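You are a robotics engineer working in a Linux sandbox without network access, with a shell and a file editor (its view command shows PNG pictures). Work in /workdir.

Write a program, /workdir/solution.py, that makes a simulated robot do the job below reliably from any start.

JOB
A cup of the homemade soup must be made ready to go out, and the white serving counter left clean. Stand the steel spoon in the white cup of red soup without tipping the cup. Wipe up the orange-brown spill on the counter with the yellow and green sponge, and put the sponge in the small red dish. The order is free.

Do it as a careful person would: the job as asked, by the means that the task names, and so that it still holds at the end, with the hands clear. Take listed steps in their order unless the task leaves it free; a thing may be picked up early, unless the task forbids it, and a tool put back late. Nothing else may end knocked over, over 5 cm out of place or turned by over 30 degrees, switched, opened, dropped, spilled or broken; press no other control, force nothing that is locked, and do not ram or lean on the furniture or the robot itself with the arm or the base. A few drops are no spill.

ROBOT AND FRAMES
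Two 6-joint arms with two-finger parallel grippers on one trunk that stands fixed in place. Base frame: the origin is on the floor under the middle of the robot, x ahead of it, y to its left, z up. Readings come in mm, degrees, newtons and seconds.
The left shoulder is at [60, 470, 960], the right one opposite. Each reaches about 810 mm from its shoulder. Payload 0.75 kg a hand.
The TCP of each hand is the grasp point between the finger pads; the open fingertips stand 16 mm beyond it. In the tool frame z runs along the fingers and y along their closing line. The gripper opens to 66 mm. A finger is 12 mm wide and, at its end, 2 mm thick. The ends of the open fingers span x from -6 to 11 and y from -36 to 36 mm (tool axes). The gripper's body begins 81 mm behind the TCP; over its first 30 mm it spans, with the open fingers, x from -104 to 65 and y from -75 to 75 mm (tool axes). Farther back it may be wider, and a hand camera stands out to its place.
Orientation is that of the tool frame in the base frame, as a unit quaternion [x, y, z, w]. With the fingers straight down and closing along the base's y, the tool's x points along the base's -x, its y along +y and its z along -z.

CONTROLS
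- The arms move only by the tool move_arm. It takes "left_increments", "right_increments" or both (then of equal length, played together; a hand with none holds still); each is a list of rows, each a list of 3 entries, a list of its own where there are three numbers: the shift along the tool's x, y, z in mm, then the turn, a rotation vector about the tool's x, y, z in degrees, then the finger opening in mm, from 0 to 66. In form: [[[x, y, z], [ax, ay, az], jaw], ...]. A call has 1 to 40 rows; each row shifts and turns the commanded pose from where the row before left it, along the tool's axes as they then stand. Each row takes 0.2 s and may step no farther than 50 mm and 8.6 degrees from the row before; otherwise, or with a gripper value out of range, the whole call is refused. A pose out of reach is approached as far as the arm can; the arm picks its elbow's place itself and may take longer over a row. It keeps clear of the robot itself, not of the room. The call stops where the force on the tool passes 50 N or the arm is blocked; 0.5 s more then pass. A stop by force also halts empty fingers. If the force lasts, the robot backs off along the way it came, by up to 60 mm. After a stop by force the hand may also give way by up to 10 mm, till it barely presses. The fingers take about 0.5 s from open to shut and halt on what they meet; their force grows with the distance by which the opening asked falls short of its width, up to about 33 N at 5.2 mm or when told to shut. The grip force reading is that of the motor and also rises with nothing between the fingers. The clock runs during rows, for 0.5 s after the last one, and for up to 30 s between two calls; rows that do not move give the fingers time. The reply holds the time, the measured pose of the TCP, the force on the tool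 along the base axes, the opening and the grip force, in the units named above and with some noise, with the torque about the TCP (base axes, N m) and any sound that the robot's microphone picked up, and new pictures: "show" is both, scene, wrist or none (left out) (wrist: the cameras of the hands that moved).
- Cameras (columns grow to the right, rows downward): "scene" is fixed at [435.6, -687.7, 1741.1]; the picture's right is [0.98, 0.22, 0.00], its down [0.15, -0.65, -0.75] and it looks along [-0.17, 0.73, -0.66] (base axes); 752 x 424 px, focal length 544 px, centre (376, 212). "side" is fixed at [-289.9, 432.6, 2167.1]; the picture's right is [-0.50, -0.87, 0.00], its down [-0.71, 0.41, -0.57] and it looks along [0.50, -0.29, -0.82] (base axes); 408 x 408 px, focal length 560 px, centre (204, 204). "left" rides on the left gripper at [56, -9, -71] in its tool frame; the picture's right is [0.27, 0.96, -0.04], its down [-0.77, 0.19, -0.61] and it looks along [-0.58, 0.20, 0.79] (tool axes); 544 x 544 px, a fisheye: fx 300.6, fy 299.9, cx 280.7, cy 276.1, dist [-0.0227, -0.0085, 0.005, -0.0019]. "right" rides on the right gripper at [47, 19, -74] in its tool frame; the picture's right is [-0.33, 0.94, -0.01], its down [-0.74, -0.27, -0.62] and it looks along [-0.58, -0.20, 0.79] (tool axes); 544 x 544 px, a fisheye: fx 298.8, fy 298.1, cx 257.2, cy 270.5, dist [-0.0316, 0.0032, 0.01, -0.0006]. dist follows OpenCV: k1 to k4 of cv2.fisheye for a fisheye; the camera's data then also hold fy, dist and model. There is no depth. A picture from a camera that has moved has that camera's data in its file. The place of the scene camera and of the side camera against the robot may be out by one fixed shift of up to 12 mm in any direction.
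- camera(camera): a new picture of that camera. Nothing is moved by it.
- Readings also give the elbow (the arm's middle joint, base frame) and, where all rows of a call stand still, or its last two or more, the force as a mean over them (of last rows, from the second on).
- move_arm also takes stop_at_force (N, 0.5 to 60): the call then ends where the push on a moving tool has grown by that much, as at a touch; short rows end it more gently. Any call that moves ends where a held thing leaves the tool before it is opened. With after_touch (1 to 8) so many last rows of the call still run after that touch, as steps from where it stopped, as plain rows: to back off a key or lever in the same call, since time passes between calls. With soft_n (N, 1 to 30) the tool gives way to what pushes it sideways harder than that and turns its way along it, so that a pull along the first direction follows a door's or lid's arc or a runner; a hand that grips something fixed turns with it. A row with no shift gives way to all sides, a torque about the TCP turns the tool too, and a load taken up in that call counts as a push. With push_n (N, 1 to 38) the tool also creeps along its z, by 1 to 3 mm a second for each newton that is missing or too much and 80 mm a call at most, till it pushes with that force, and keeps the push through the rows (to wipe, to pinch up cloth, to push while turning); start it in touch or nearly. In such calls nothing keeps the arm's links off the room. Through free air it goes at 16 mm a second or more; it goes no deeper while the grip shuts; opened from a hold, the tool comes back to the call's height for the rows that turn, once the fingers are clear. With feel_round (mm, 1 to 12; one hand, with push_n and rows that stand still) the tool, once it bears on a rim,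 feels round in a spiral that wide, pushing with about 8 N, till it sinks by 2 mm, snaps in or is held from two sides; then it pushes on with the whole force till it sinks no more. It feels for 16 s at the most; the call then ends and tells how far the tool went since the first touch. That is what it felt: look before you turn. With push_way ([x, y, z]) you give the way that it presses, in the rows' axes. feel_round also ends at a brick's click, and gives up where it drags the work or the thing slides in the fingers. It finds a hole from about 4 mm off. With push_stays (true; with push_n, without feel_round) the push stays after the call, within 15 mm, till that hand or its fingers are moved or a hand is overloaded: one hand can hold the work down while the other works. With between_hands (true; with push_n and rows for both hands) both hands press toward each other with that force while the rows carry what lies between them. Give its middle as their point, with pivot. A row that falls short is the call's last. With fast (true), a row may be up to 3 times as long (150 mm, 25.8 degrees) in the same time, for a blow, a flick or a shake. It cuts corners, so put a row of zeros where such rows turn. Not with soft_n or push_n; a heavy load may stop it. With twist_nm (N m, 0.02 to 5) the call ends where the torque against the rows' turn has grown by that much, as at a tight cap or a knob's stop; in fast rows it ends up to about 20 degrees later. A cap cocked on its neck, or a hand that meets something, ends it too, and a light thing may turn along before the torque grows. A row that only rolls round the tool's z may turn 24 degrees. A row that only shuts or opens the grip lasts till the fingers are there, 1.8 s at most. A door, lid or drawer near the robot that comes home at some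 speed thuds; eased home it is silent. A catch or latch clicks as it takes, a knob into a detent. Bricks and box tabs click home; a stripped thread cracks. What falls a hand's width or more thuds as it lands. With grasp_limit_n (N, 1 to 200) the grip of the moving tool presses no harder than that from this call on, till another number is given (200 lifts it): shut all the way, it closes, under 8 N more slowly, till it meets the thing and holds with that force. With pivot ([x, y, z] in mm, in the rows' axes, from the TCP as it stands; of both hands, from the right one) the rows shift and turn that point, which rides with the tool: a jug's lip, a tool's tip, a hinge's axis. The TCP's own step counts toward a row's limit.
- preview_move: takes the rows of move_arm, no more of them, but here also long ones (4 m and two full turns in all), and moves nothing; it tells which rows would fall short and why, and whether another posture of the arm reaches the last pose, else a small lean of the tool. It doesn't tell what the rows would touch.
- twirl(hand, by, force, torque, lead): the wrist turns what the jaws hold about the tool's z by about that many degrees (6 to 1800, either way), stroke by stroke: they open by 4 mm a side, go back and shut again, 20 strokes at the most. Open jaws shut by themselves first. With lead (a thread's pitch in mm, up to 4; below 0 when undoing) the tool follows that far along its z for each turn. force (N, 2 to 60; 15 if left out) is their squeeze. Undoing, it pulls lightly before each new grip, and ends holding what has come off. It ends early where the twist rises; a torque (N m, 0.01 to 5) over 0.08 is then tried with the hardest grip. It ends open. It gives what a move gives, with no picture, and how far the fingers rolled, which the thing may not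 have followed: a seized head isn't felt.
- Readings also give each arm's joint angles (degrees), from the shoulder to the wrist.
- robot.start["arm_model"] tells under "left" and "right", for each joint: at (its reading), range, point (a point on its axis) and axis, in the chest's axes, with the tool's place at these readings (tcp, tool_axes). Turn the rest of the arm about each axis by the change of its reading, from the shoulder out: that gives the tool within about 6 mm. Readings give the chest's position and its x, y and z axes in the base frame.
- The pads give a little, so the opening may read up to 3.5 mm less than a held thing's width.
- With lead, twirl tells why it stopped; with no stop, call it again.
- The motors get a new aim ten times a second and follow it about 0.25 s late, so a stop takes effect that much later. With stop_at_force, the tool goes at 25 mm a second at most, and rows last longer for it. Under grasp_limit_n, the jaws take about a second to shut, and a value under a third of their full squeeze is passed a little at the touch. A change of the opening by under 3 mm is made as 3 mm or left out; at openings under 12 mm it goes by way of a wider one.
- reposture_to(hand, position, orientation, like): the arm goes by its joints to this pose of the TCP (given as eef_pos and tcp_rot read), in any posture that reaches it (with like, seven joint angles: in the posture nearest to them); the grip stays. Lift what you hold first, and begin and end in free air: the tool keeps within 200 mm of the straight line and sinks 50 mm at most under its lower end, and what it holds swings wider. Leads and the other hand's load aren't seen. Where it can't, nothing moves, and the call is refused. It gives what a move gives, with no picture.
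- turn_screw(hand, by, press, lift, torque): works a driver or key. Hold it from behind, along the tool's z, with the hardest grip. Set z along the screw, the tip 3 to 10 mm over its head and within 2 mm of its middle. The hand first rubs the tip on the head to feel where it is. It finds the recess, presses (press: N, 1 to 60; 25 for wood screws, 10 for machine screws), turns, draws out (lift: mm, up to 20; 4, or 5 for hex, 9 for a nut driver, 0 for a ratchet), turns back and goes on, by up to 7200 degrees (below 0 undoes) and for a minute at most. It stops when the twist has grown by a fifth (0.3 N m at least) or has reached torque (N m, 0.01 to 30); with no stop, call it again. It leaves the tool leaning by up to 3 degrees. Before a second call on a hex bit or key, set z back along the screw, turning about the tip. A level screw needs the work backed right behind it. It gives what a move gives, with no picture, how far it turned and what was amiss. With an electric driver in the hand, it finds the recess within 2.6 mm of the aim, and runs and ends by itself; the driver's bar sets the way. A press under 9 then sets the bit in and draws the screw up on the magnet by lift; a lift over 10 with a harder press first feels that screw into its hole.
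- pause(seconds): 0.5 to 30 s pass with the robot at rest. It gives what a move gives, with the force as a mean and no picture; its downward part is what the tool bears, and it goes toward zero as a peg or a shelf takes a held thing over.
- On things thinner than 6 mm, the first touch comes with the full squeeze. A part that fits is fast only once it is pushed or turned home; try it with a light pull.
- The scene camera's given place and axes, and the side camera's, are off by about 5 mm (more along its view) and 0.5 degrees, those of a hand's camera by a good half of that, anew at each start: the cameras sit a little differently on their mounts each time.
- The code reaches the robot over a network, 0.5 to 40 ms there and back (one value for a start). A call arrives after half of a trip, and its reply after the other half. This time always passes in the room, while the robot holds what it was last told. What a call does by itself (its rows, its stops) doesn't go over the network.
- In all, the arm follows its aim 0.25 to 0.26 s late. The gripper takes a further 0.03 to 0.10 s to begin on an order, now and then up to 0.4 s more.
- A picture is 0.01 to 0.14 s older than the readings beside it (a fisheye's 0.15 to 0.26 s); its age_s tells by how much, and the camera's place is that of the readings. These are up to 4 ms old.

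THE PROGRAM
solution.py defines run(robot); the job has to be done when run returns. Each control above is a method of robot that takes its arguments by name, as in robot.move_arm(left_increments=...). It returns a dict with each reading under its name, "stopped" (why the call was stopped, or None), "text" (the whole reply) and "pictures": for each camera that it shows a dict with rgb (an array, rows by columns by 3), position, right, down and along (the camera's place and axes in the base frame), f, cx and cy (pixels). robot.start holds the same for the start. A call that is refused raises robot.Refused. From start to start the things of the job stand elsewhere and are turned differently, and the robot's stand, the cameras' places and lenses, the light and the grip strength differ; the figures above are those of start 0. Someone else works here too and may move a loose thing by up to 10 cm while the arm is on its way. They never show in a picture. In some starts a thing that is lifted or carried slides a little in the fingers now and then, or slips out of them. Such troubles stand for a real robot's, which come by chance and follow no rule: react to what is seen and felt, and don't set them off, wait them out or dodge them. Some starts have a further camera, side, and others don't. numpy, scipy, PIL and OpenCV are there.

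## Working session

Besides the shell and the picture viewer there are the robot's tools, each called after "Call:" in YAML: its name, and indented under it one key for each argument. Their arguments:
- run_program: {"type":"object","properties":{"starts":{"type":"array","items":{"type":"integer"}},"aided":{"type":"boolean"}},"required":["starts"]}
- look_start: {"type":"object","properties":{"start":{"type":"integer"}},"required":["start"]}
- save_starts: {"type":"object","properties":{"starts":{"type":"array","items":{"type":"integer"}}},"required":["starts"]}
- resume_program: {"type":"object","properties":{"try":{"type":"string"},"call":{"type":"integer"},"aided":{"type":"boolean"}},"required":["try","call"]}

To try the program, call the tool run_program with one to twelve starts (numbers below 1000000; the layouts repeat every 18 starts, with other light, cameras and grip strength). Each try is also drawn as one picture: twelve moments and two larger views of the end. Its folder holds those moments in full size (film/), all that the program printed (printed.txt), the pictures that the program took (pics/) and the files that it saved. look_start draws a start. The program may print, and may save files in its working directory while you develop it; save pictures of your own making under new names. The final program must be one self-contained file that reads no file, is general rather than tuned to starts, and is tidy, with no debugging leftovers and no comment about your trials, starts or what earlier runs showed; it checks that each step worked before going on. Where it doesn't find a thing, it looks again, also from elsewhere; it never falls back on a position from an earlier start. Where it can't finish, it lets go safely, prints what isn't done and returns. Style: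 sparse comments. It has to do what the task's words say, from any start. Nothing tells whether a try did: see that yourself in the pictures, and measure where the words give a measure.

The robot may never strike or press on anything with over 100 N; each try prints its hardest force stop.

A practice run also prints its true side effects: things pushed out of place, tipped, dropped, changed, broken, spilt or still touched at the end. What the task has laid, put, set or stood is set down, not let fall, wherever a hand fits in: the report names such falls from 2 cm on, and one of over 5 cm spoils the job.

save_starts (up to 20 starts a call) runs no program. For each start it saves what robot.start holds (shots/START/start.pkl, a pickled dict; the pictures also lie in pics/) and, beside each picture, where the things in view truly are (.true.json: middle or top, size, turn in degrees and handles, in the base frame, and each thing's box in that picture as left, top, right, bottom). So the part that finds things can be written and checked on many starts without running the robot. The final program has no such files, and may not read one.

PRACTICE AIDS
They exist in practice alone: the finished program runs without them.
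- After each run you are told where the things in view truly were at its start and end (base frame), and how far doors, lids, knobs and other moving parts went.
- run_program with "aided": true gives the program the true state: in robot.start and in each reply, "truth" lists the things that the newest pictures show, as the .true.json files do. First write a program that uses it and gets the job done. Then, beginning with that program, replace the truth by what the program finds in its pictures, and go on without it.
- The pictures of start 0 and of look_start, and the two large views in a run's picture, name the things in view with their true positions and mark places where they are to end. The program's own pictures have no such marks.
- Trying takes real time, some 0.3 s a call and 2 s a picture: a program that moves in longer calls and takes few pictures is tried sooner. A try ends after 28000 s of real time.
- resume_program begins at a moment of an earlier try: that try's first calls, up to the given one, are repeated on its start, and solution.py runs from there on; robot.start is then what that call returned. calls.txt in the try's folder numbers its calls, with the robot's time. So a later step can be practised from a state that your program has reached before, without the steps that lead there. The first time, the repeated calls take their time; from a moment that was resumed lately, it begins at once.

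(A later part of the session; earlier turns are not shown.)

Call:
run_program:
  starts: [0,1,2,3,4,8,9,10,11,13,15,16]
  aided: true

```text
start 0: the program ran to its end; ended at 400 s after 249 calls; force stops 0; side effects: none; picture: runs/032_start0/film.png
truly, at the start (base frame, mm): soup spoon middle [335.0, -139.0, 959.0], turned 79.0 degrees; soup cup top [502.0, -61.0, 956.0], turned 32.0 degrees; sponge middle [348.0, 212.0, 966.0]; sponge dish top [378.0, 403.0, 954.0], turned -54.0 degrees; red sponge dish middle [378.0, 403.0, 957.0], turned -54.0 degrees; soup cup middle [502.0, -61.0, 984.0], turned 32.0 degrees
truly, at the end (base frame, mm): soup spoon middle [335.0, -139.0, 959.0], turned 79.0 degrees; sponge middle [371.0, 399.0, 970.0]; sponge dish top [378.0, 403.0, 954.0], turned -54.0 degrees; red sponge dish middle [378.0, 403.0, 957.0], turned -54.0 degrees; mug middle [478.0, 711.0, 1008.0], turned -31.0 degrees; cup rack middle [514.0, 789.0, 1013.0], turned -91.0 degrees
Trouble: the cup is not where it was seen
Trouble: the cup is not where it was seen
Trouble: the cup is not where it was seen
Trouble: the cup is not where it was seen
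Trouble: the cup is not where it was seen
Trouble: the cup is not where it was seen
Trouble: the cup is not where it was seen
Trouble: the cup is not where it was seen
Trouble: the cup is not where it was seen
Trouble: the cup is not where it was seen
Not done: the spoon does not stand in the cup

start 1: the program ran to its end; ended at 395 s after 246 calls; force stops 0; side effects: none; picture: runs/032_start1/film.png
truly, at the start (base frame, mm): soup spoon middle [305.0, -89.0, 988.0], turned -89.0 degrees; soup cup top [438.0, -44.0, 985.0], turned -125.0 degrees; sponge middle [320.0, 225.0, 996.0]; sponge dish top [328.0, 361.0, 983.0], turned 94.0 degrees; red sponge dish middle [328.0, 361.0, 986.0], turned 94.0 degrees; soup cup middle [438.0, -44.0, 1014.0], turned -125.0 degrees
truly, at the end (base frame, mm): soup spoon middle [305.0, -89.0, 988.0], turned -89.0 degrees; soup cup top [438.0, -44.0, 985.0], turned -125.0 degrees; sponge middle [325.0, 356.0, 1000.0]; sponge dish top [328.0, 361.0, 983.0], turned 94.0 degrees; red sponge dish middle [328.0, 361.0, 986.0], turned 94.0 degrees; mug middle [423.0, 744.0, 1038.0], turned -29.0 degrees; cup rack middle [456.0, 826.0, 1044.0], turned -89.0 degrees
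Trouble: the cup is not where it was seen
Trouble: the cup is not where it was seen
Trouble: the cup is not where it was seen
Trouble: the cup is not where it was seen
Trouble: the cup is not where it was seen
Trouble: the cup is not where it was seen
Trouble: the cup is not where it was seen
Trouble: the cup is not where it was seen
Trouble: the cup is not where it was seen
Trouble: the cup is not where it was seen
Not done: the spoon does not stand in the cup

start 2: the program ran to its end; ended at 391 s after 276 calls; force stops 0; side effects: none; picture: runs/032_start2/film.png
truly, at the start (base frame, mm): soup spoon middle [372.0, -99.0, 944.0], turned -84.0 degrees; soup cup top [500.0, -113.0, 941.0], turned -84.0 degrees; sponge middle [386.0, 228.0, 951.0]; sponge dish top [504.0, 324.0, 939.0], turned -27.0 degrees; soup cup middle [500.0, -113.0, 968.0], turned -84.0 degrees; red sponge dish middle [504.0, 324.0, 942.0], turned -27.0 degrees
truly, at the end (base frame, mm): soup spoon middle [372.0, -99.0, 944.0], turned -84.0 degrees; soup cup top [500.0, -113.0, 941.0], turned -84.0 degrees; sponge middle [507.0, 329.0, 955.0]; sponge dish top [502.0, 327.0, 939.0], turned -28.0 degrees; red sponge dish middle [502.0, 327.0, 942.0], turned -28.0 degrees; mug middle [482.0, 721.0, 991.0], turned -29.0 degrees; cup rack middle [513.0, 799.0, 996.0], turned -89.0 degrees; mug middle [563.0, 782.0, 991.0], turned -89.0 degrees
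Trouble: the cup is not where it was seen
Trouble: the cup is not where it was seen
Trouble: the cup is not where it was seen
Trouble: the cup is not where it was seen
Trouble: the cup is not where it was seen
Trouble: the cup is not where it was seen
Trouble: the cup is not where it was seen
Trouble: the cup is not where it was seen
Trouble: the cup is not where it was seen
Trouble: the cup is not where it was seen
Not done: the spoon does not stand in the cup

start 3: the program ran to its end; ended at 355 s after 242 calls; force stops 0; side effects: none; picture: runs/032_start3/film.png
truly, at the start (base frame, mm): soup spoon middle [374.0, 129.0, 991.0], turned -90.0 degrees; sponge middle [358.0, 482.0, 998.0]; sponge dish top [501.0, 578.0, 985.0], turned -81.0 degrees; red sponge dish middle [501.0, 578.0, 988.0], turned -81.0 degrees; soup cup middle [464.0, 52.0, 1016.0], turned -90.0 degrees; far fridge door middle [-51.0, -704.0, 1153.0], turned to 0.0 degrees (shut 0.0, open 110.0)
truly, at the end (base frame, mm): soup spoon middle [374.0, 129.0, 991.0], turned -90.0 degrees; soup cup top [464.0, 52.0, 987.0], turned -90.0 degrees; sponge middle [489.0, 572.0, 1002.0]; sponge dish top [501.0, 578.0, 985.0], turned -81.0 degrees; red sponge dish middle [501.0, 578.0, 988.0], turned -81.0 degrees; far fridge door middle [-51.0, -704.0, 1153.0], turned to 0.0 degrees (shut 0.0, open 110.0)
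truly, parts that move: far fridge door turns from 0 (shut) to 110 (open) degrees: 0 at the start, 0 to 0 on the way, 0 at the end
Trouble: the cup is not where it was seen
Trouble: the cup is not where it was seen
Trouble: the cup is not where it was seen
Trouble: the cup is not where it was seen
Trouble: the cup is not where it was seen
Trouble: the cup is not where it was seen
Trouble: the cup is not where it was seen
Trouble: the cup is not where it was seen
Trouble: the cup is not where it was seen
Trouble: the cup is not where it was seen
Not done: the spoon does not stand in the cup

start 4: the program ran to its end; ended at 367 s after 299 calls; force stops 0; side effects: none; picture: runs/032_start4/film.png
truly, at the start (base frame, mm): soup spoon middle [361.0, 464.0, 961.0], turned -56.0 degrees; soup cup top [448.0, 565.0, 958.0], turned -79.0 degrees; sponge middle [197.0, 706.0, 968.0]; sponge dish top [139.0, 837.0, 956.0], turned 116.0 degrees; soup cup middle [448.0, 565.0, 986.0], turned -79.0 degrees; far fridge door middle [642.0, -428.0, 1119.0], turned to 0.0 degrees (shut 0.0, open 110.0); near fridge door middle [229.0, -862.0, 1119.0], turned to 0.0 degrees (shut 0.0, open 110.0)
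truly, at the end (base frame, mm): soup spoon middle [361.0, 464.0, 961.0], turned -56.0 degrees; soup cup top [448.0, 565.0, 958.0], turned -79.0 degrees; sponge middle [134.0, 832.0, 972.0]; sponge dish top [139.0, 835.0, 956.0], turned 116.0 degrees; soup cup middle [448.0, 565.0, 986.0], turned -79.0 degrees; far fridge door middle [642.0, -428.0, 1119.0], turned to 0.0 degrees (shut 0.0, open 110.0); near fridge door middle [229.0, -862.0, 1119.0], turned to 0.0 degrees (shut 0.0, open 110.0)
truly, parts that move: far fridge door turns from 0 (shut) to 110 (open) degrees: 0 at the start, 0 to 0 on the way, 0 at the end; near fridge door turns from 0 (shut) to 110 (open) degrees: 0 at the start, 0 to 0 on the way, 0 at the end
Trouble: the cup is not where it was seen
Trouble: the cup is not where it was seen
Trouble: the cup is not where it was seen
Trouble: the cup is not where it was seen
Trouble: the cup cannot be measured
Trouble: the cup is not where it was seen
Trouble: the cup is not where it was seen
Trouble: the cup is not where it was seen
Trouble: the cup is not where it was seen
Trouble: the cup is not where it was seen
Not done: the spoon does not stand in the cup

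start 8: the program ran to its end; ended at 402 s after 252 calls; force stops 0; side effects: none; picture: runs/032_start8/film.png
truly, at the start (base frame, mm): soup spoon middle [255.0, -198.0, 975.0], turned -91.0 degrees; soup cup top [460.0, -6.0, 972.0], turned -99.0 degrees; sponge middle [297.0, 200.0, 982.0]; sponge dish top [330.0, 446.0, 970.0], turned -80.0 degrees; red sponge dish middle [330.0, 446.0, 973.0], turned -80.0 degrees; soup cup middle [460.0, -6.0, 1000.0], turned -99.0 degrees
truly, at the end (base frame, mm): soup spoon middle [255.0, -198.0, 975.0], turned -91.0 degrees; soup cup top [460.0, -6.0, 972.0], turned -99.0 degrees; sponge middle [323.0, 442.0, 986.0]; sponge dish top [329.0, 446.0, 970.0], turned -80.0 degrees; red sponge dish middle [329.0, 446.0, 973.0], turned -80.0 degrees; mug middle [447.0, 709.0, 1024.0], turned -33.0 degrees; cup rack middle [486.0, 788.0, 1030.0], turned -93.0 degrees; mug middle [536.0, 766.0, 1024.0], turned -93.0 degrees
Trouble: the cup is not where it was seen
Trouble: the cup is not where it was seen
Trouble: the cup is not where it was seen
Trouble: the cup is not where it was seen
Trouble: the cup is not where it was seen
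Trouble: the cup is not where it was seen
Trouble: the cup is not where it was seen
Trouble: the cup is not where it was seen
Trouble: the cup is not where it was seen
Trouble: the cup is not where it was seen
Not done: the spoon does not stand in the cup

start 9: the program ran to its end; ended at 231 s after 190 calls; force stops 0; side effects: none; picture: runs/032_start9/film.png
truly, at the start (base frame, mm): soup spoon middle [374.0, -103.0, 978.0], turned -80.0 degrees; sponge middle [367.0, 204.0, 985.0]; sponge dish top [443.0, 344.0, 973.0], turned 171.0 degrees; red sponge dish middle [443.0, 344.0, 976.0], turned 171.0 degrees; soup cup middle [612.0, -38.0, 1004.0], turned -176.0 degrees
truly, at the end (base frame, mm): soup spoon middle [574.0, -14.0, 1036.0], turned -20.0 degrees; sponge middle [439.0, 352.0, 990.0]; sponge dish top [444.0, 344.0, 973.0], turned 171.0 degrees; red sponge dish middle [444.0, 344.0, 976.0], turned 171.0 degrees; mug middle [431.0, 733.0, 1028.0], turned -24.0 degrees; cup rack middle [458.0, 817.0, 1034.0], turned -84.0 degrees; mug middle [511.0, 804.0, 1028.0], turned -84.0 degrees
Trouble: the cup is out of reach
The job is done.

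start 10: the program ran to its end; ended at 364 s after 247 calls; force stops 0; side effects: none; picture: runs/032_start10/film.png
truly, at the start (base frame, mm): soup spoon middle [329.0, -134.0, 938.0], turned 95.0 degrees; sponge middle [350.0, 233.0, 945.0]; sponge dish top [409.0, 362.0, 933.0], turned 153.0 degrees; red sponge dish middle [409.0, 362.0, 936.0], turned 153.0 degrees; soup cup middle [496.0, 32.0, 962.0], turned -73.0 degrees
truly, at the end (base frame, mm): soup spoon middle [329.0, -134.0, 938.0], turned 95.0 degrees; soup cup top [496.0, 32.0, 935.0], turned -73.0 degrees; sponge middle [406.0, 362.0, 949.0]; sponge dish top [407.0, 363.0, 933.0], turned 154.0 degrees; red sponge dish middle [407.0, 363.0, 936.0], turned 154.0 degrees; mug middle [482.0, 704.0, 985.0], turned -32.0 degrees; cup rack middle [517.0, 779.0, 990.0], turned -92.0 degrees; mug middle [565.0, 760.0, 985.0], turned -92.0 degrees; brown serving tray middle [509.0, 819.0, 940.0], turned -92.0 degrees
Trouble: the cup is not where it was seen
Trouble: the cup is not where it was seen
Trouble: the cup is not where it was seen
Trouble: the cup is not where it was seen
Trouble: the cup is not where it was seen
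Trouble: the cup is not where it was seen
Trouble: the cup is not where it was seen
Trouble: the cup is not where it was seen
Trouble: the cup is not where it was seen
Trouble: the cup is not where it was seen
Not done: the spoon does not stand in the cup

start 11: the program ran to its end; ended at 395 s after 252 calls; force stops 0; side effects: none; picture: runs/032_start11/film.png
truly, at the start (base frame, mm): soup spoon middle [354.0, -124.0, 956.0], turned 92.0 degrees; soup cup top [507.0, -123.0, 953.0], turned 17.0 degrees; sponge middle [341.0, 242.0, 963.0]; sponge dish top [459.0, 378.0, 951.0], turned 31.0 degrees; red sponge dish middle [459.0, 378.0, 954.0], turned 31.0 degrees; soup cup middle [507.0, -123.0, 981.0], turned 17.0 degrees
truly, at the end (base frame, mm): soup spoon middle [354.0, -124.0, 956.0], turned 92.0 degrees; soup cup top [507.0, -123.0, 953.0], turned 17.0 degrees; sponge middle [452.0, 382.0, 967.0]; sponge dish top [457.0, 379.0, 951.0], turned 31.0 degrees; red sponge dish middle [457.0, 379.0, 954.0], turned 31.0 degrees; mug middle [427.0, 756.0, 1004.0], turned -27.0 degrees; cup rack middle [457.0, 836.0, 1010.0], turned -87.0 degrees; mug middle [508.0, 820.0, 1004.0], turned -87.0 degrees; soup cup middle [507.0, -123.0, 981.0], turned 17.0 degrees
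Trouble: the cup is not where it was seen
Trouble: the cup is not where it was seen
Trouble: the cup is not where it was seen
Trouble: the cup is not where it was seen
Trouble: the cup is not where it was seen
Trouble: the cup is not where it was seen
Trouble: the cup is not where it was seen
Trouble: the cup is not where it was seen
Trouble: the cup is not where it was seen
Trouble: the cup is not where it was seen
Not done: the spoon does not stand in the cup

start 13: the program ran to its end; ended at 385 s after 247 calls; force stops 0; side effects: none; picture: runs/032_start13/film.png
truly, at the start (base frame, mm): soup spoon middle [392.0, -75.0, 972.0], turned -95.0 degrees; sponge middle [393.0, 236.0, 979.0]; sponge dish top [436.0, 431.0, 967.0], turned 177.0 degrees; red sponge dish middle [436.0, 431.0, 970.0], turned 177.0 degrees; soup cup middle [562.0, -87.0, 997.0], turned -85.0 degrees
truly, at the end (base frame, mm): soup spoon middle [392.0, -75.0, 972.0], turned -95.0 degrees; soup cup top [562.0, -87.0, 969.0], turned -85.0 degrees; sponge middle [437.0, 425.0, 983.0]; sponge dish top [436.0, 431.0, 967.0], turned 177.0 degrees; red sponge dish middle [436.0, 431.0, 970.0], turned 177.0 degrees; mug middle [447.0, 762.0, 1021.0], turned -40.0 degrees
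Trouble: the cup is not where it was seen
Trouble: the cup is not where it was seen
Trouble: the cup is not where it was seen
Trouble: the cup is not where it was seen
Trouble: the cup is not where it was seen
Trouble: the cup is not where it was seen
Trouble: the cup is not where it was seen
Trouble: the cup is not where it was seen
Trouble: the cup is not where it was seen
Trouble: the cup is not where it was seen
Not done: the spoon does not stand in the cup

start 15: the program ran to its end; ended at 432 s after 332 calls; force stops 0; side effects: none; picture: runs/032_start15/film.png
truly, at the start (base frame, mm): soup spoon middle [381.0, 18.0, 932.0], turned -85.0 degrees; soup cup top [517.0, 13.0, 929.0], turned -86.0 degrees; sponge middle [510.0, 331.0, 939.0]; sponge dish top [459.0, 528.0, 927.0], turned -69.0 degrees; red sponge dish middle [459.0, 528.0, 930.0], turned -69.0 degrees; far fridge door middle [11.0, -785.0, 1088.0], turned to 0.0 degrees (shut 0.0, open 110.0); mug middle [462.0, 836.0, 980.0], turned -26.0 degrees
truly, at the end (base frame, mm): soup spoon middle [381.0, 18.0, 932.0], turned -85.0 degrees; sponge middle [467.0, 526.0, 943.0]; sponge dish top [460.0, 529.0, 927.0], turned -69.0 degrees; red sponge dish middle [460.0, 529.0, 930.0], turned -69.0 degrees; mug middle [462.0, 836.0, 980.0], turned -26.0 degrees; far fridge door middle [11.0, -785.0, 1088.0], turned to 0.0 degrees (shut 0.0, open 110.0)
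truly, parts that move: far fridge door turns from 0 (shut) to 110 (open) degrees: 0 at the start, 0 to 0 on the way, 0 at the end
Trouble: the cup is not where it was seen
Trouble: the cup cannot be measured
Trouble: the cup cannot be measured
Trouble: the cup cannot be measured
Trouble: the cup cannot be measured
Trouble: the cup is not where it was seen
Trouble: the cup is not where it was seen
Trouble: the cup cannot be measured
Trouble: the cup cannot be measured
Trouble: the cup cannot be measured
Not done: the spoon does not stand in the cup

start 16: the program ran to its end; ended at 354 s after 240 calls; force stops 0; side effects: none; picture: runs/032_start16/film.png
truly, at the start (base frame, mm): soup spoon middle [398.0, -213.0, 975.0], turned 162.0 degrees; soup cup top [577.0, -71.0, 972.0], turned 35.0 degrees; sponge middle [330.0, 189.0, 982.0]; sponge dish top [352.0, 396.0, 970.0], turned -144.0 degrees; red sponge dish middle [352.0, 396.0, 973.0], turned -144.0 degrees; soup cup middle [577.0, -71.0, 1000.0], turned 35.0 degrees
truly, at the end (base frame, mm): soup spoon middle [398.0, -213.0, 975.0], turned 162.0 degrees; soup cup top [577.0, -71.0, 972.0], turned 35.0 degrees; sponge middle [345.0, 391.0, 986.0]; sponge dish top [352.0, 396.0, 970.0], turned -144.0 degrees; red sponge dish middle [352.0, 396.0, 973.0], turned -144.0 degrees; mug middle [431.0, 732.0, 1024.0], turned -27.0 degrees; cup rack middle [461.0, 815.0, 1030.0], turned -87.0 degrees; mug middle [513.0, 799.0, 1024.0], turned -87.0 degrees
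Trouble: the cup is not where it was seen
Trouble: the cup is not where it was seen
Trouble: the cup is not where it was seen
Trouble: the cup is not where it was seen
Trouble: the cup is not where it was seen
Trouble: the cup is not where it was seen
Trouble: the cup is not where it was seen
Trouble: the cup is not where it was seen
Trouble: the cup is not where it was seen
Trouble: the cup is not where it was seen
Not done: the spoon does not stand in the cup
```

```bash
cd /workdir && wc -l src/*.py && cat src/10_core.py src/20_fit.py
```

```text
  328 src/10_core.py
  159 src/20_fit.py
  204 src/30_find.py
  188 src/40_scene.py
  286 src/50_sponge.py
  341 src/60_spoon.py
   35 src/70_run.py
 1541 total
"""Wipe the spill, put the sponge in the red dish and stand the spoon in the cup of soup.

Lengths are in mm, angles in degrees, places in the base frame unless a name says otherwise.
"""
import re
from dataclasses import dataclass, replace
from itertools import product

import cv2
import numpy as np
from scipy import ndimage
from scipy.optimize import least_squares
from scipy.spatial.transform import Rotation

UP = np.array([0.0, 0.0, 1.0])
TIP = 16.0          # fingertips beyond the TCP
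PAD_X = 2.5         # middle of the fingertips along the tool's x
OPEN = 66.0
RIM_OVER_SOUP = 32.0


class Trouble(Exception):
    """A step did not work."""


# ---------------------------------------------------------------- geometry

def turn(vector):
    return cv2.Rodrigues(np.radians(np.array(vector, float)))[0]


def turn_of(matrix):
    return Rotation.from_matrix(matrix).as_rotvec(degrees=True)


def norm(v):
    return float(np.linalg.norm(v))


def unit(v):
    return np.asarray(v, float) / max(norm(v), 1e-9)


def wrap(angle, period=360.0):
    return (angle + period / 2) % period - period / 2


def heading(yaw):
    return np.array([np.cos(np.radians(yaw)), np.sin(np.radians(yaw)), 0.0])


def yaw_of(v):
    return float(np.degrees(np.arctan2(v[1], v[0])))


def at_height(p, z):
    return np.array([p[0], p[1], z], float)


def apart(a, b):
    return norm(np.asarray(a)[:2] - np.asarray(b)[:2])


def facing(yaw, pitch=0.0):
    """Fingers down and the hand camera looking toward yaw; pitch swings the fingers that way."""
    return turn([0, 0, yaw]) @ turn([0, 180 - pitch, 0])


def stepped(start, poses, step, swing):
    """Poses from start through the given ones, at most step mm and swing degrees apart."""
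    out, (p0, R0) = [], start
    for p, R in poses:
        w = turn_of(R0.T @ R)
        n = max(1, int(np.ceil(max(norm(p - p0) / step, norm(w) / swing))))
        out += [(p0 + (p - p0) * i / n, R0 @ turn(w * i / n)) for i in range(1, n + 1)]
        p0, R0 = out[-1]
    return out


def corrected(p, R, jacobian, offsets):
    change = jacobian @ offsets
    return p + change[:3], turn(change[3:]) @ R


class View:
    """A picture and its camera; a hand's view follows that hand's latest calibration."""

    def __init__(self, picture, arm=None):
        self.data, self.arm = picture, arm
        self.rgb = cv2.GaussianBlur(np.asarray(picture["rgb"], np.float32), (0, 0), 0.8)
        self.place = np.array(picture["position"], float)
        self.axes = np.array([picture[k] for k in ("right", "down", "along")], float).T
        if arm:
            self.reading, self.opening = arm.reading, arm.opening
            p, R, _ = self.reading
            self.place, self.axes = R.T @ (self.place - p), R.T @ self.axes

    def pose(self, offsets=None):
        if not self.arm:
            return self.place, self.axes
        p, R = corrected(*self.reading, self.arm.offsets if offsets is None else offsets)
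        return p + R @ (self.place + self.arm.mount), R @ self.axes

    def _bend(self, theta):
        return 1 + sum(k * theta ** (2 * i + 2) for i, k in enumerate(self.data["dist"]))

    def rays(self, pixels):
        """Unit rays in the camera's own axes."""
        d = self.data
        xy = (np.atleast_2d(pixels) - [d["cx"], d["cy"]]) / [d["f"], d.get("fy", d["f"])]
        r = np.maximum(np.hypot(*xy.T), 1e-9)
        theta = np.arctan(r)
        if "dist" in d:
            for _ in range(8):
                theta = r / self._bend(theta)
        return np.c_[xy * (np.sin(theta) / r)[:, None], np.cos(theta)]

    def project(self, points, in_tool=False):
        origin, axes = (self.place + self.arm.mount, self.axes) if in_tool else self.pose()
        d, q = self.data, (np.atleast_2d(points) - origin) @ axes
        r = np.maximum(np.hypot(q[:, 0], q[:, 1]), 1e-9)
        theta = np.minimum(np.arctan2(r, q[:, 2]), 1.4)
        size = theta * self._bend(theta) if "dist" in d else np.tan(theta)
        return q[:, :2] * (size / r)[:, None] * [d["f"], d.get("fy", d["f"])] + [d["cx"], d["cy"]]

    def on_plane(self, pixels, z):
        origin, axes = self.pose()
        rays = self.rays(pixels) @ axes.T
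        return origin + rays * ((z - origin[2]) / np.minimum(rays[:, 2], -0.02))[:, None]

    def shows(self, pixels, margin=3):
        h, w = self.rgb.shape[:2]
        u, v = np.atleast_2d(pixels).T
        inside = (u >= margin) & (u < w - margin) & (v >= margin) & (v < h - margin)
        if "dist" in self.data:
            inside &= np.hypot(u - self.data["cx"], v - self.data["cy"]) < self.data["f"] * 0.98 - margin
        return inside


# ---------------------------------------------------------------- arms

# Corners of the gripper's body and of its camera, in tool axes.
BODY = np.array([[x, y, z] for x, side, z in ((-104, 30, -81), (-104, 30, -130), (-40, 75, -81), (30, 75, -81),
                                              (72, 35, -66), (85, 35, -110)) for y in (-side, side)], float)
# How far each joint's aim must lead, either way, before friction lets it follow.
DEAD_BAND = np.array([0.1, 0.78, 0.48, 0.05, 0.08, 0.08])


class Arm:
    """One arm. Its poses are best estimates: the readings corrected by fitted joint offsets."""

    def __init__(self, robot, name):
        self.robot, self.name = robot, name
        model = robot.start["arm_model"][name]
        points = np.array(model["point"], float)
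        self.shoulder = points[1] + robot.start["chest position"]
        upper, fore = points[3] - points[1], points[5] - points[3]
        self.links = norm(upper), norm(fore), norm(model["tcp"] - points[5])
        self.crook = np.degrees(np.arccos(unit(upper) @ unit(fore))) - model["at"][3]
        self.limits = np.delete(np.array(model["range"], float), 2, axis=0)
        mirror = np.sign(model["axis"][0][2])
        self.signs = np.array([mirror, 1, 1, mirror, 1, mirror])
        self.offsets, self.doubt = np.zeros(6), np.diag([1.0, 1.0, 1.3, 3.0, 3.0, 3.0]) ** 2
        self.mount, self.mounts = np.zeros(3), []
        self._read(robot.start)
        self.aim, self.slack, self.jaw, self.knocks = self.reading[:2], np.zeros(6), OPEN, 0
        self.lens = View(robot.start["pictures"].get(name) or robot.camera(camera=name)["pictures"][name], self)

    def _read(self, reply):
        self.q = np.delete(reply[self.name + "_joint angles"], 2) * self.signs
        self.reading = (np.array(reply[self.name + "_eef_pos"], float),
                        Rotation.from_quat(reply[self.name + "_tcp_rot"]).as_matrix(), self.chain(self.q)[2])
        self.opening = float(reply[self.name + "_opening"])
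        self.grip = float(reply[self.name + "_finger_force"])

    @property
    def p(self):
        return corrected(*self.reading, self.offsets)[0]

    @property
    def R(self):
        return corrected(*self.reading, self.offsets)[1]

    @property
    def tips(self):
        return self.p + self.R @ [PAD_X, 0, TIP]

    def chain(self, q):
        """The pose at joint angles q, and its change for each degree of each joint."""
        base = turn([0, 0, q[0]])
        elbow = self.shoulder + base @ turn([0, q[1] - self.crook, 0])[:, 2] * self.links[0]
        fore = base @ turn([0, q[1] + q[2], 0]) @ turn([0, 0, q[3]])
        wrist = elbow + fore[:, 2] * self.links[1]
        R = fore @ turn([0, q[4], 0]) @ turn([0, 0, q[5]])
        p = wrist + R[:, 2] * self.links[2]
        axes = np.array([UP, base[:, 1], base[:, 1], fore[:, 2], fore[:, 1], R[:, 2]])
        levers = p - np.array([self.shoulder, self.shoulder, elbow, wrist, wrist, wrist])
        return p, R, np.r_[np.radians(np.cross(axes, levers)).T, axes.T]

    def joints(self, p, R):
        """Joint angles for a pose, elbow up and wrist unflipped; None where it is too far."""
        upper, fore, hand = self.links
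        wrist = p - R[:, 2] * hand - self.shoulder
        d = norm(wrist)
        if not 150 < d < upper + fore - 1 or norm(wrist[:2]) < 100:
            return None
        line = np.degrees(np.arccos(wrist[2] / d))
        first = line - np.degrees(np.arccos((upper ** 2 + d ** 2 - fore ** 2) / (2 * upper * d)))
        second = line + np.degrees(np.arccos((fore ** 2 + d ** 2 - upper ** 2) / (2 * fore * d)))
        W = (turn([0, 0, yaw_of(wrist)]) @ turn([0, second, 0])).T @ R
        return np.array([yaw_of(wrist), first + self.crook, second - first - self.crook, yaw_of(W[:, 2]),
                         np.degrees(np.arccos(np.clip(W[2, 2], -1, 1))), yaw_of([-W[2, 0], W[2, 1]])]) - self.offsets

    def margin(self, p, R):
        """Degrees left to the nearest joint limit, straight elbow or straight wrist."""
        q = self.joints(p, R)
        if q is None:
            return -90.0
        return min((q - self.limits[:, 0]).min(), (self.limits[:, 1] - q).min(),
                   q[2] + self.crook - 12, q[4] - 10)

    def _aimed(self, poses):
        for pose in poses:
            before, after = self.joints(*self.aim), self.joints(*pose)
            if before is not None and after is not None:
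                self.slack = np.clip(self.slack + after - before, -DEAD_BAND, DEAD_BAND)
            self.aim = pose

    def play(self, aims, step=35.0, swing=7.5, rest=0):
        """Command the given poses, which are in terms of the readings."""
        aims = stepped(self.aim, aims, step, swing)
        aims += (aims[-1:] or [self.aim]) * rest
        while aims:
            part = aims[:40]
            rows = [[(R0.T @ (p - p0)).tolist(), turn_of(R0.T @ R).tolist(), self.jaw]
                    for (p0, R0), (p, R) in zip([self.aim] + part, part)]
            reply = self.robot.move_arm(**{self.name + "_increments": rows})
            self._read(reply)
            stopped = reply["stopped"] or ("out of reach" in reply["text"] and "a pose is out of reach")
            self._aimed([self.reading[:2]] if stopped else part)
            if not stopped:
                aims = aims[40:]
                continue
            if "left the tool" not in stopped:
                self.knocks += "force" in stopped
                raise Trouble(stopped)
            # Yielding foam gives this stop too, so it is checked elsewhere whether a thing is still held.
            row = re.search(r"row (\d+)", stopped)
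            aims = stepped(self.aim, aims[max(1, int(row[1])) if row else 1:], 45, 8.4)

    def aim_for(self, p, R):
        q = self.joints(p, R)
        if q is None:
            raise Trouble("a pose is out of reach")
        return corrected(p, R, self.chain(q)[2], -self.offsets)

    def route(self, start, goal):
        """Poses from start to goal: straight where the joints allow it, else evenly by the joints."""
        line = stepped(start, [goal], 34, 7.3)
        if min(self.margin(*pose) for pose in line) > 1.5:
            angles = np.array([self.joints(*pose) for pose in line])
            if np.abs(np.diff(angles, axis=0)).max(initial=0) < 25:
                return line
        q0, q1 = self.joints(*start), self.joints(*goal)
        if self.margin(*goal) < 0:
            raise Trouble("a pose is out of reach")
        q0 = self.q if q0 is None else q0
        return [self.chain(q + self.offsets)[:2] for q in np.linspace(q0, q1, int(norm(q1 - q0) / 6) + 2)[1:]]

    def move(self, p, R, **pace):
        self.play([self.aim_for(*pose) for pose in self.route((self.p, self.R), (p, R))], **pace)

    def travel(self, p, R, floor, load=(), **pace):
        """Go to a pose such that, between its ends, the hand and its load stay above a height."""
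        points = np.array([*BODY, [0, -36, TIP], [0, 36, TIP], *load])

        def lowest(pose):
            return pose[0][2] + (points @ pose[1][2]).min()

        def raised(pose, level):
            lifts = np.linspace(max(0.0, level - lowest(pose)), 0, 8)
            return next(((pose[0] + UP * h, pose[1]) for h in lifts if self.margin(pose[0] + UP * h, pose[1]) > 2), pose)

        here, best = (self.p, self.R), None
        for extra in (2, 25, 60, 120):
            start, end = raised(here, floor + extra), raised((p, R), floor + extra)
            middle = self.route(start, end)
            low = min(map(lowest, middle))
            if best is None or low > best[0] + 5:
                best = low, [start] + middle + [(p, R)]
            if low >= floor - 5:
                break
        self.play([self.aim_for(*pose) for pose in best[1] if pose is not here], **pace)

    def nudge(self, p, R, **pace):
        """Move each joint's aim by what it lacks of a pose, which makes up for sag and friction."""
        goal, now, aimed = (self.joints(*pose) for pose in (self.aim_for(p, R), self.reading[:2], self.aim))
        if goal is None or now is None or aimed is None:
            raise Trouble("a pose is out of reach")
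        lead = aimed - now + np.where(np.abs(goal - now) > 0.2, np.sign(goal - now) * DEAD_BAND - self.slack, 0)
        ends = np.clip([now, goal] + np.clip(lead, -3.5, 3.5) + self.offsets, *(self.limits + [0.5, -0.5]).T)
        self.play([self.chain(q)[:2] for q in ends], **pace)

    def settle(self, p, R, within=1.5, tries=4):
        for _ in range(tries):
            if norm(p - self.p) < within and norm(turn_of(R @ self.R.T)) < 1.0:
                break
            self.nudge(p, R, step=12, rest=1)
        if norm(p - self.p) > 12:
            raise Trouble("the hand does not get to its place")

    def rise(self, by):
        by = next((h for h in np.linspace(by, 0, 6) if self.margin(self.p + UP * h, self.R) > 1), 0.0)
        self.play([(self.aim[0] + UP * by, self.aim[1])], step=15)

    def set_jaw(self, jaw, rest=3):
        self.jaw = float(jaw)
        self.play([], rest=rest)

    def look(self):
        """A picture from the hand once the arm has come to rest."""
        for _ in range(4):
            before = self.reading[0]
            self.play([], rest=1)
            if norm(self.reading[0] - before) < 1.5:
                break
        return View(self.robot.camera(camera=self.name)["pictures"][self.name], self)


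# ---------------------------------------------------------------- measuring with a hand camera

@dataclass
class Slab:
    """A level rectangle with rounded corners, height above the counter at a scale of one."""
    centre: np.ndarray
    yaw: float
    size: np.ndarray
    usual: tuple
    corner: float
    height: float

    @property
    def scale(self):
        return float(np.mean(self.size / self.usual))

    @property
    def counter(self):
        return self.centre[2] - self.height * self.scale

    def distance(self, points):
        d = np.atleast_2d(points) - self.centre
        a = np.abs(d @ heading(self.yaw)) - self.size[0] / 2 + self.corner
        b = np.abs(d @ heading(self.yaw + 90)) - self.size[1] / 2 + self.corner
        return np.hypot(np.maximum(a, 0), np.maximum(b, 0)) + np.minimum(np.maximum(a, b), 0) - self.corner

    def miss(self, origin, rays):
        """By what angle, in radians, each ray passes outside the outline."""
        reach = (self.centre[2] - origin[2]) / np.minimum(rays[:, 2], -0.02)
        return self.distance(origin + rays * reach[:, None]) / reach

    def outline(self):
        a = np.radians(np.arange(0, 360, 10))
        u, v = (np.clip(1.3 * f(a), -1, 1)[:, None] for f in (np.cos, np.sin))
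        return self.centre + (u * heading(self.yaw) * self.size[0] + v * heading(self.yaw + 90) * self.size[1]) / 2


class Soup(Slab):
    """The soup's disc as seen through the cup's mouth; size holds their two diameters."""

    def miss(self, origin, rays):
        out = []
        for z, diameter in zip((0, RIM_OVER_SOUP * self.scale), self.size):
            reach = (self.centre[2] + z - origin[2]) / np.minimum(rays[:, 2], -0.02)
            d = origin + rays * reach[:, None] - self.centre
            out.append((np.hypot(d[:, 0], d[:, 1]) - diameter / 2) / reach)
        return np.maximum(*out)

    def outline(self):
        return np.array([self.centre + heading(a) * self.size[0] / 2 for a in range(0, 360, 10)])


def sample(image, pixels):
    u, v = np.round(pixels).astype(int).T
    return image[np.clip(v, 0, image.shape[0] - 1), np.clip(u, 0, image.shape[1] - 1)]


def balanced(view, around, radius):
    """The picture in units of the counter's white, which is taken from rings around a place."""
    rings = np.array([around + heading(a) * r for a in range(0, 360, 6)
                      for r in np.linspace(60, np.clip(radius, 130, 300), 6)])
    pixels = view.project(rings)
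    colours = sample(view.rgb, pixels[view.shows(pixels)])
    if len(colours) < 30:
        colours = view.rgb[::8, ::8].reshape(-1, 3)
    light = colours.min(axis=1)
    return view.rgb / np.maximum(np.median(colours[light >= 0.8 * np.percentile(light, 90)], axis=0), 1)


def greenness(image):
    return image[..., 1] - np.maximum(image[..., 0], image[..., 2])


def redness(image):
    return image[..., 0] - np.maximum(image[..., 1], image[..., 2])


def blobs(mask, least):
    count, labels, stats, _ = cv2.connectedComponentsWithStats(mask.astype(np.uint8))
    return [labels == i for i in range(1, count) if stats[i, cv2.CC_STAT_AREA] >= least]


def border(mask):
    contours = cv2.findContours(mask.astype(np.uint8), cv2.RETR_EXTERNAL, cv2.CHAIN_APPROX_NONE)[0]
    return max(contours, key=len)[:, 0].astype(float)


def outward(contour):
    along = np.roll(contour, -3, axis=0) - np.roll(contour, 3, axis=0)
    return np.c_[-along[:, 1], along[:, 0]] / np.maximum(np.hypot(*along.T), 1e-6)[:, None]


def free_edge(view, image, mask):
    """The part of a convex thing's outline that neither a finger, the spoon nor the picture's edge cuts off."""
    contour = border(mask)
    normal, hull = outward(contour), cv2.convexHull(contour.astype(np.float32))
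    no_finger = (image.max(axis=2) > 0.4) | (redness(image) > np.maximum(0.03, 0.25 * image[..., 0]))
    free = sample(no_finger, contour + 4 * normal) & sample(no_finger, contour + 7 * normal) & view.shows(contour, 8)
    free &= np.array([cv2.pointPolygonTest(hull, tuple(point), True) < 3 for point in contour])
    return (contour + 0.5 * normal)[free]


def calibrate(arm, view):
    """Find where the camera sits on the hand from the corners of the open fingertips."""
    sights = []
    for side in (-1, 1):
        corner = np.array([7.5, side * (view.opening / 2 + 0.8), TIP])
        pixel, ahead = view.project([corner, corner + [2, 0, 2]], in_tool=True)
        u, v = np.round(pixel).astype(int) - 36
        patch = cv2.resize(view.rgb[v:v + 72, u:u + 72].max(axis=2), None, fx=4, fy=4,
                           interpolation=cv2.INTER_CUBIC)
        dark, light = np.percentile(patch, [4, 65])
        parts = blobs(patch < (dark + light) / 2, 1500)
        if light < 2 * dark or len(parts) != 1 or parts[0][:8].any():
            return
        points = np.argwhere(parts[0])[:, ::-1]
        found = (points[np.argmax(points @ (ahead - pixel))] + 0.5) / 4 - 0.5 + [u, v]
        ray = view.axes @ view.rays(found)[0]
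        sights.append((np.eye(3) - np.outer(ray, ray), corner - view.place))
    mount = np.linalg.solve(sum(across for across, _ in sights), sum(across @ to for across, to in sights))
    if norm(mount) < 12 and max(norm(across @ (to - mount)) for across, to in sights) < 0.8:
        arm.mounts.append(mount)
        arm.mount = np.median(arm.mounts, axis=0)


JOINT_PLAY = np.array([0.08, 0.15, 0.2, 0.3, 0.4, 0.3])


def fit_shape(sightings, guess, offsets, doubt, counter, size_doubt):
    """Fit a shape and the arm's joint offsets to outlines, given as (view, pixels), the newest last.

    offsets and doubt are the prior and its covariance; counter is its height and the doubt of that.
    Gives the shape, the offsets, their covariance and the worst outline's miss in pixels.
    """
    rays = [view.rays(pixels[np.linspace(0, len(pixels) - 1, 70).astype(int)]) for view, pixels in sightings]
    weight = np.linalg.inv(np.linalg.cholesky(doubt))

    def shape_of(x):
        return replace(guess, centre=x[:3], yaw=x[3], size=x[4:6])

    def misses(x):
        out = []
        for (view, _), ray, play in zip(sightings, rays, np.r_[x[12:], np.zeros(6)].reshape(-1, 6)):
            origin, axes = view.pose(x[6:12] + play * JOINT_PLAY)
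            out.append(shape_of(x).miss(origin, ray @ axes.T) * view.data["f"])
        return out

    def residuals(x):
        miss, growth = np.concatenate(misses(x)), x[4:6] / guess.size - 1
        return np.r_[0.4 * miss / (1 + miss ** 2 / 2) ** 0.3, growth / size_doubt, (growth[0] - growth[1]) / 0.02,
                     weight @ (x[6:12] - offsets), (shape_of(x).counter - counter[0]) / counter[1],
                     (x[3] - guess.yaw) / 90, x[12:]]

    fit = least_squares(residuals, np.r_[guess.centre, guess.yaw, guess.size, offsets,
                                         np.zeros(6 * len(sightings) - 6)], max_nfev=40)
    return (shape_of(fit.x), fit.x[6:12], np.linalg.pinv(fit.jac.T @ fit.jac)[6:12, 6:12],
            max(float(np.percentile(np.abs(m), 75)) for m in misses(fit.x)))
```

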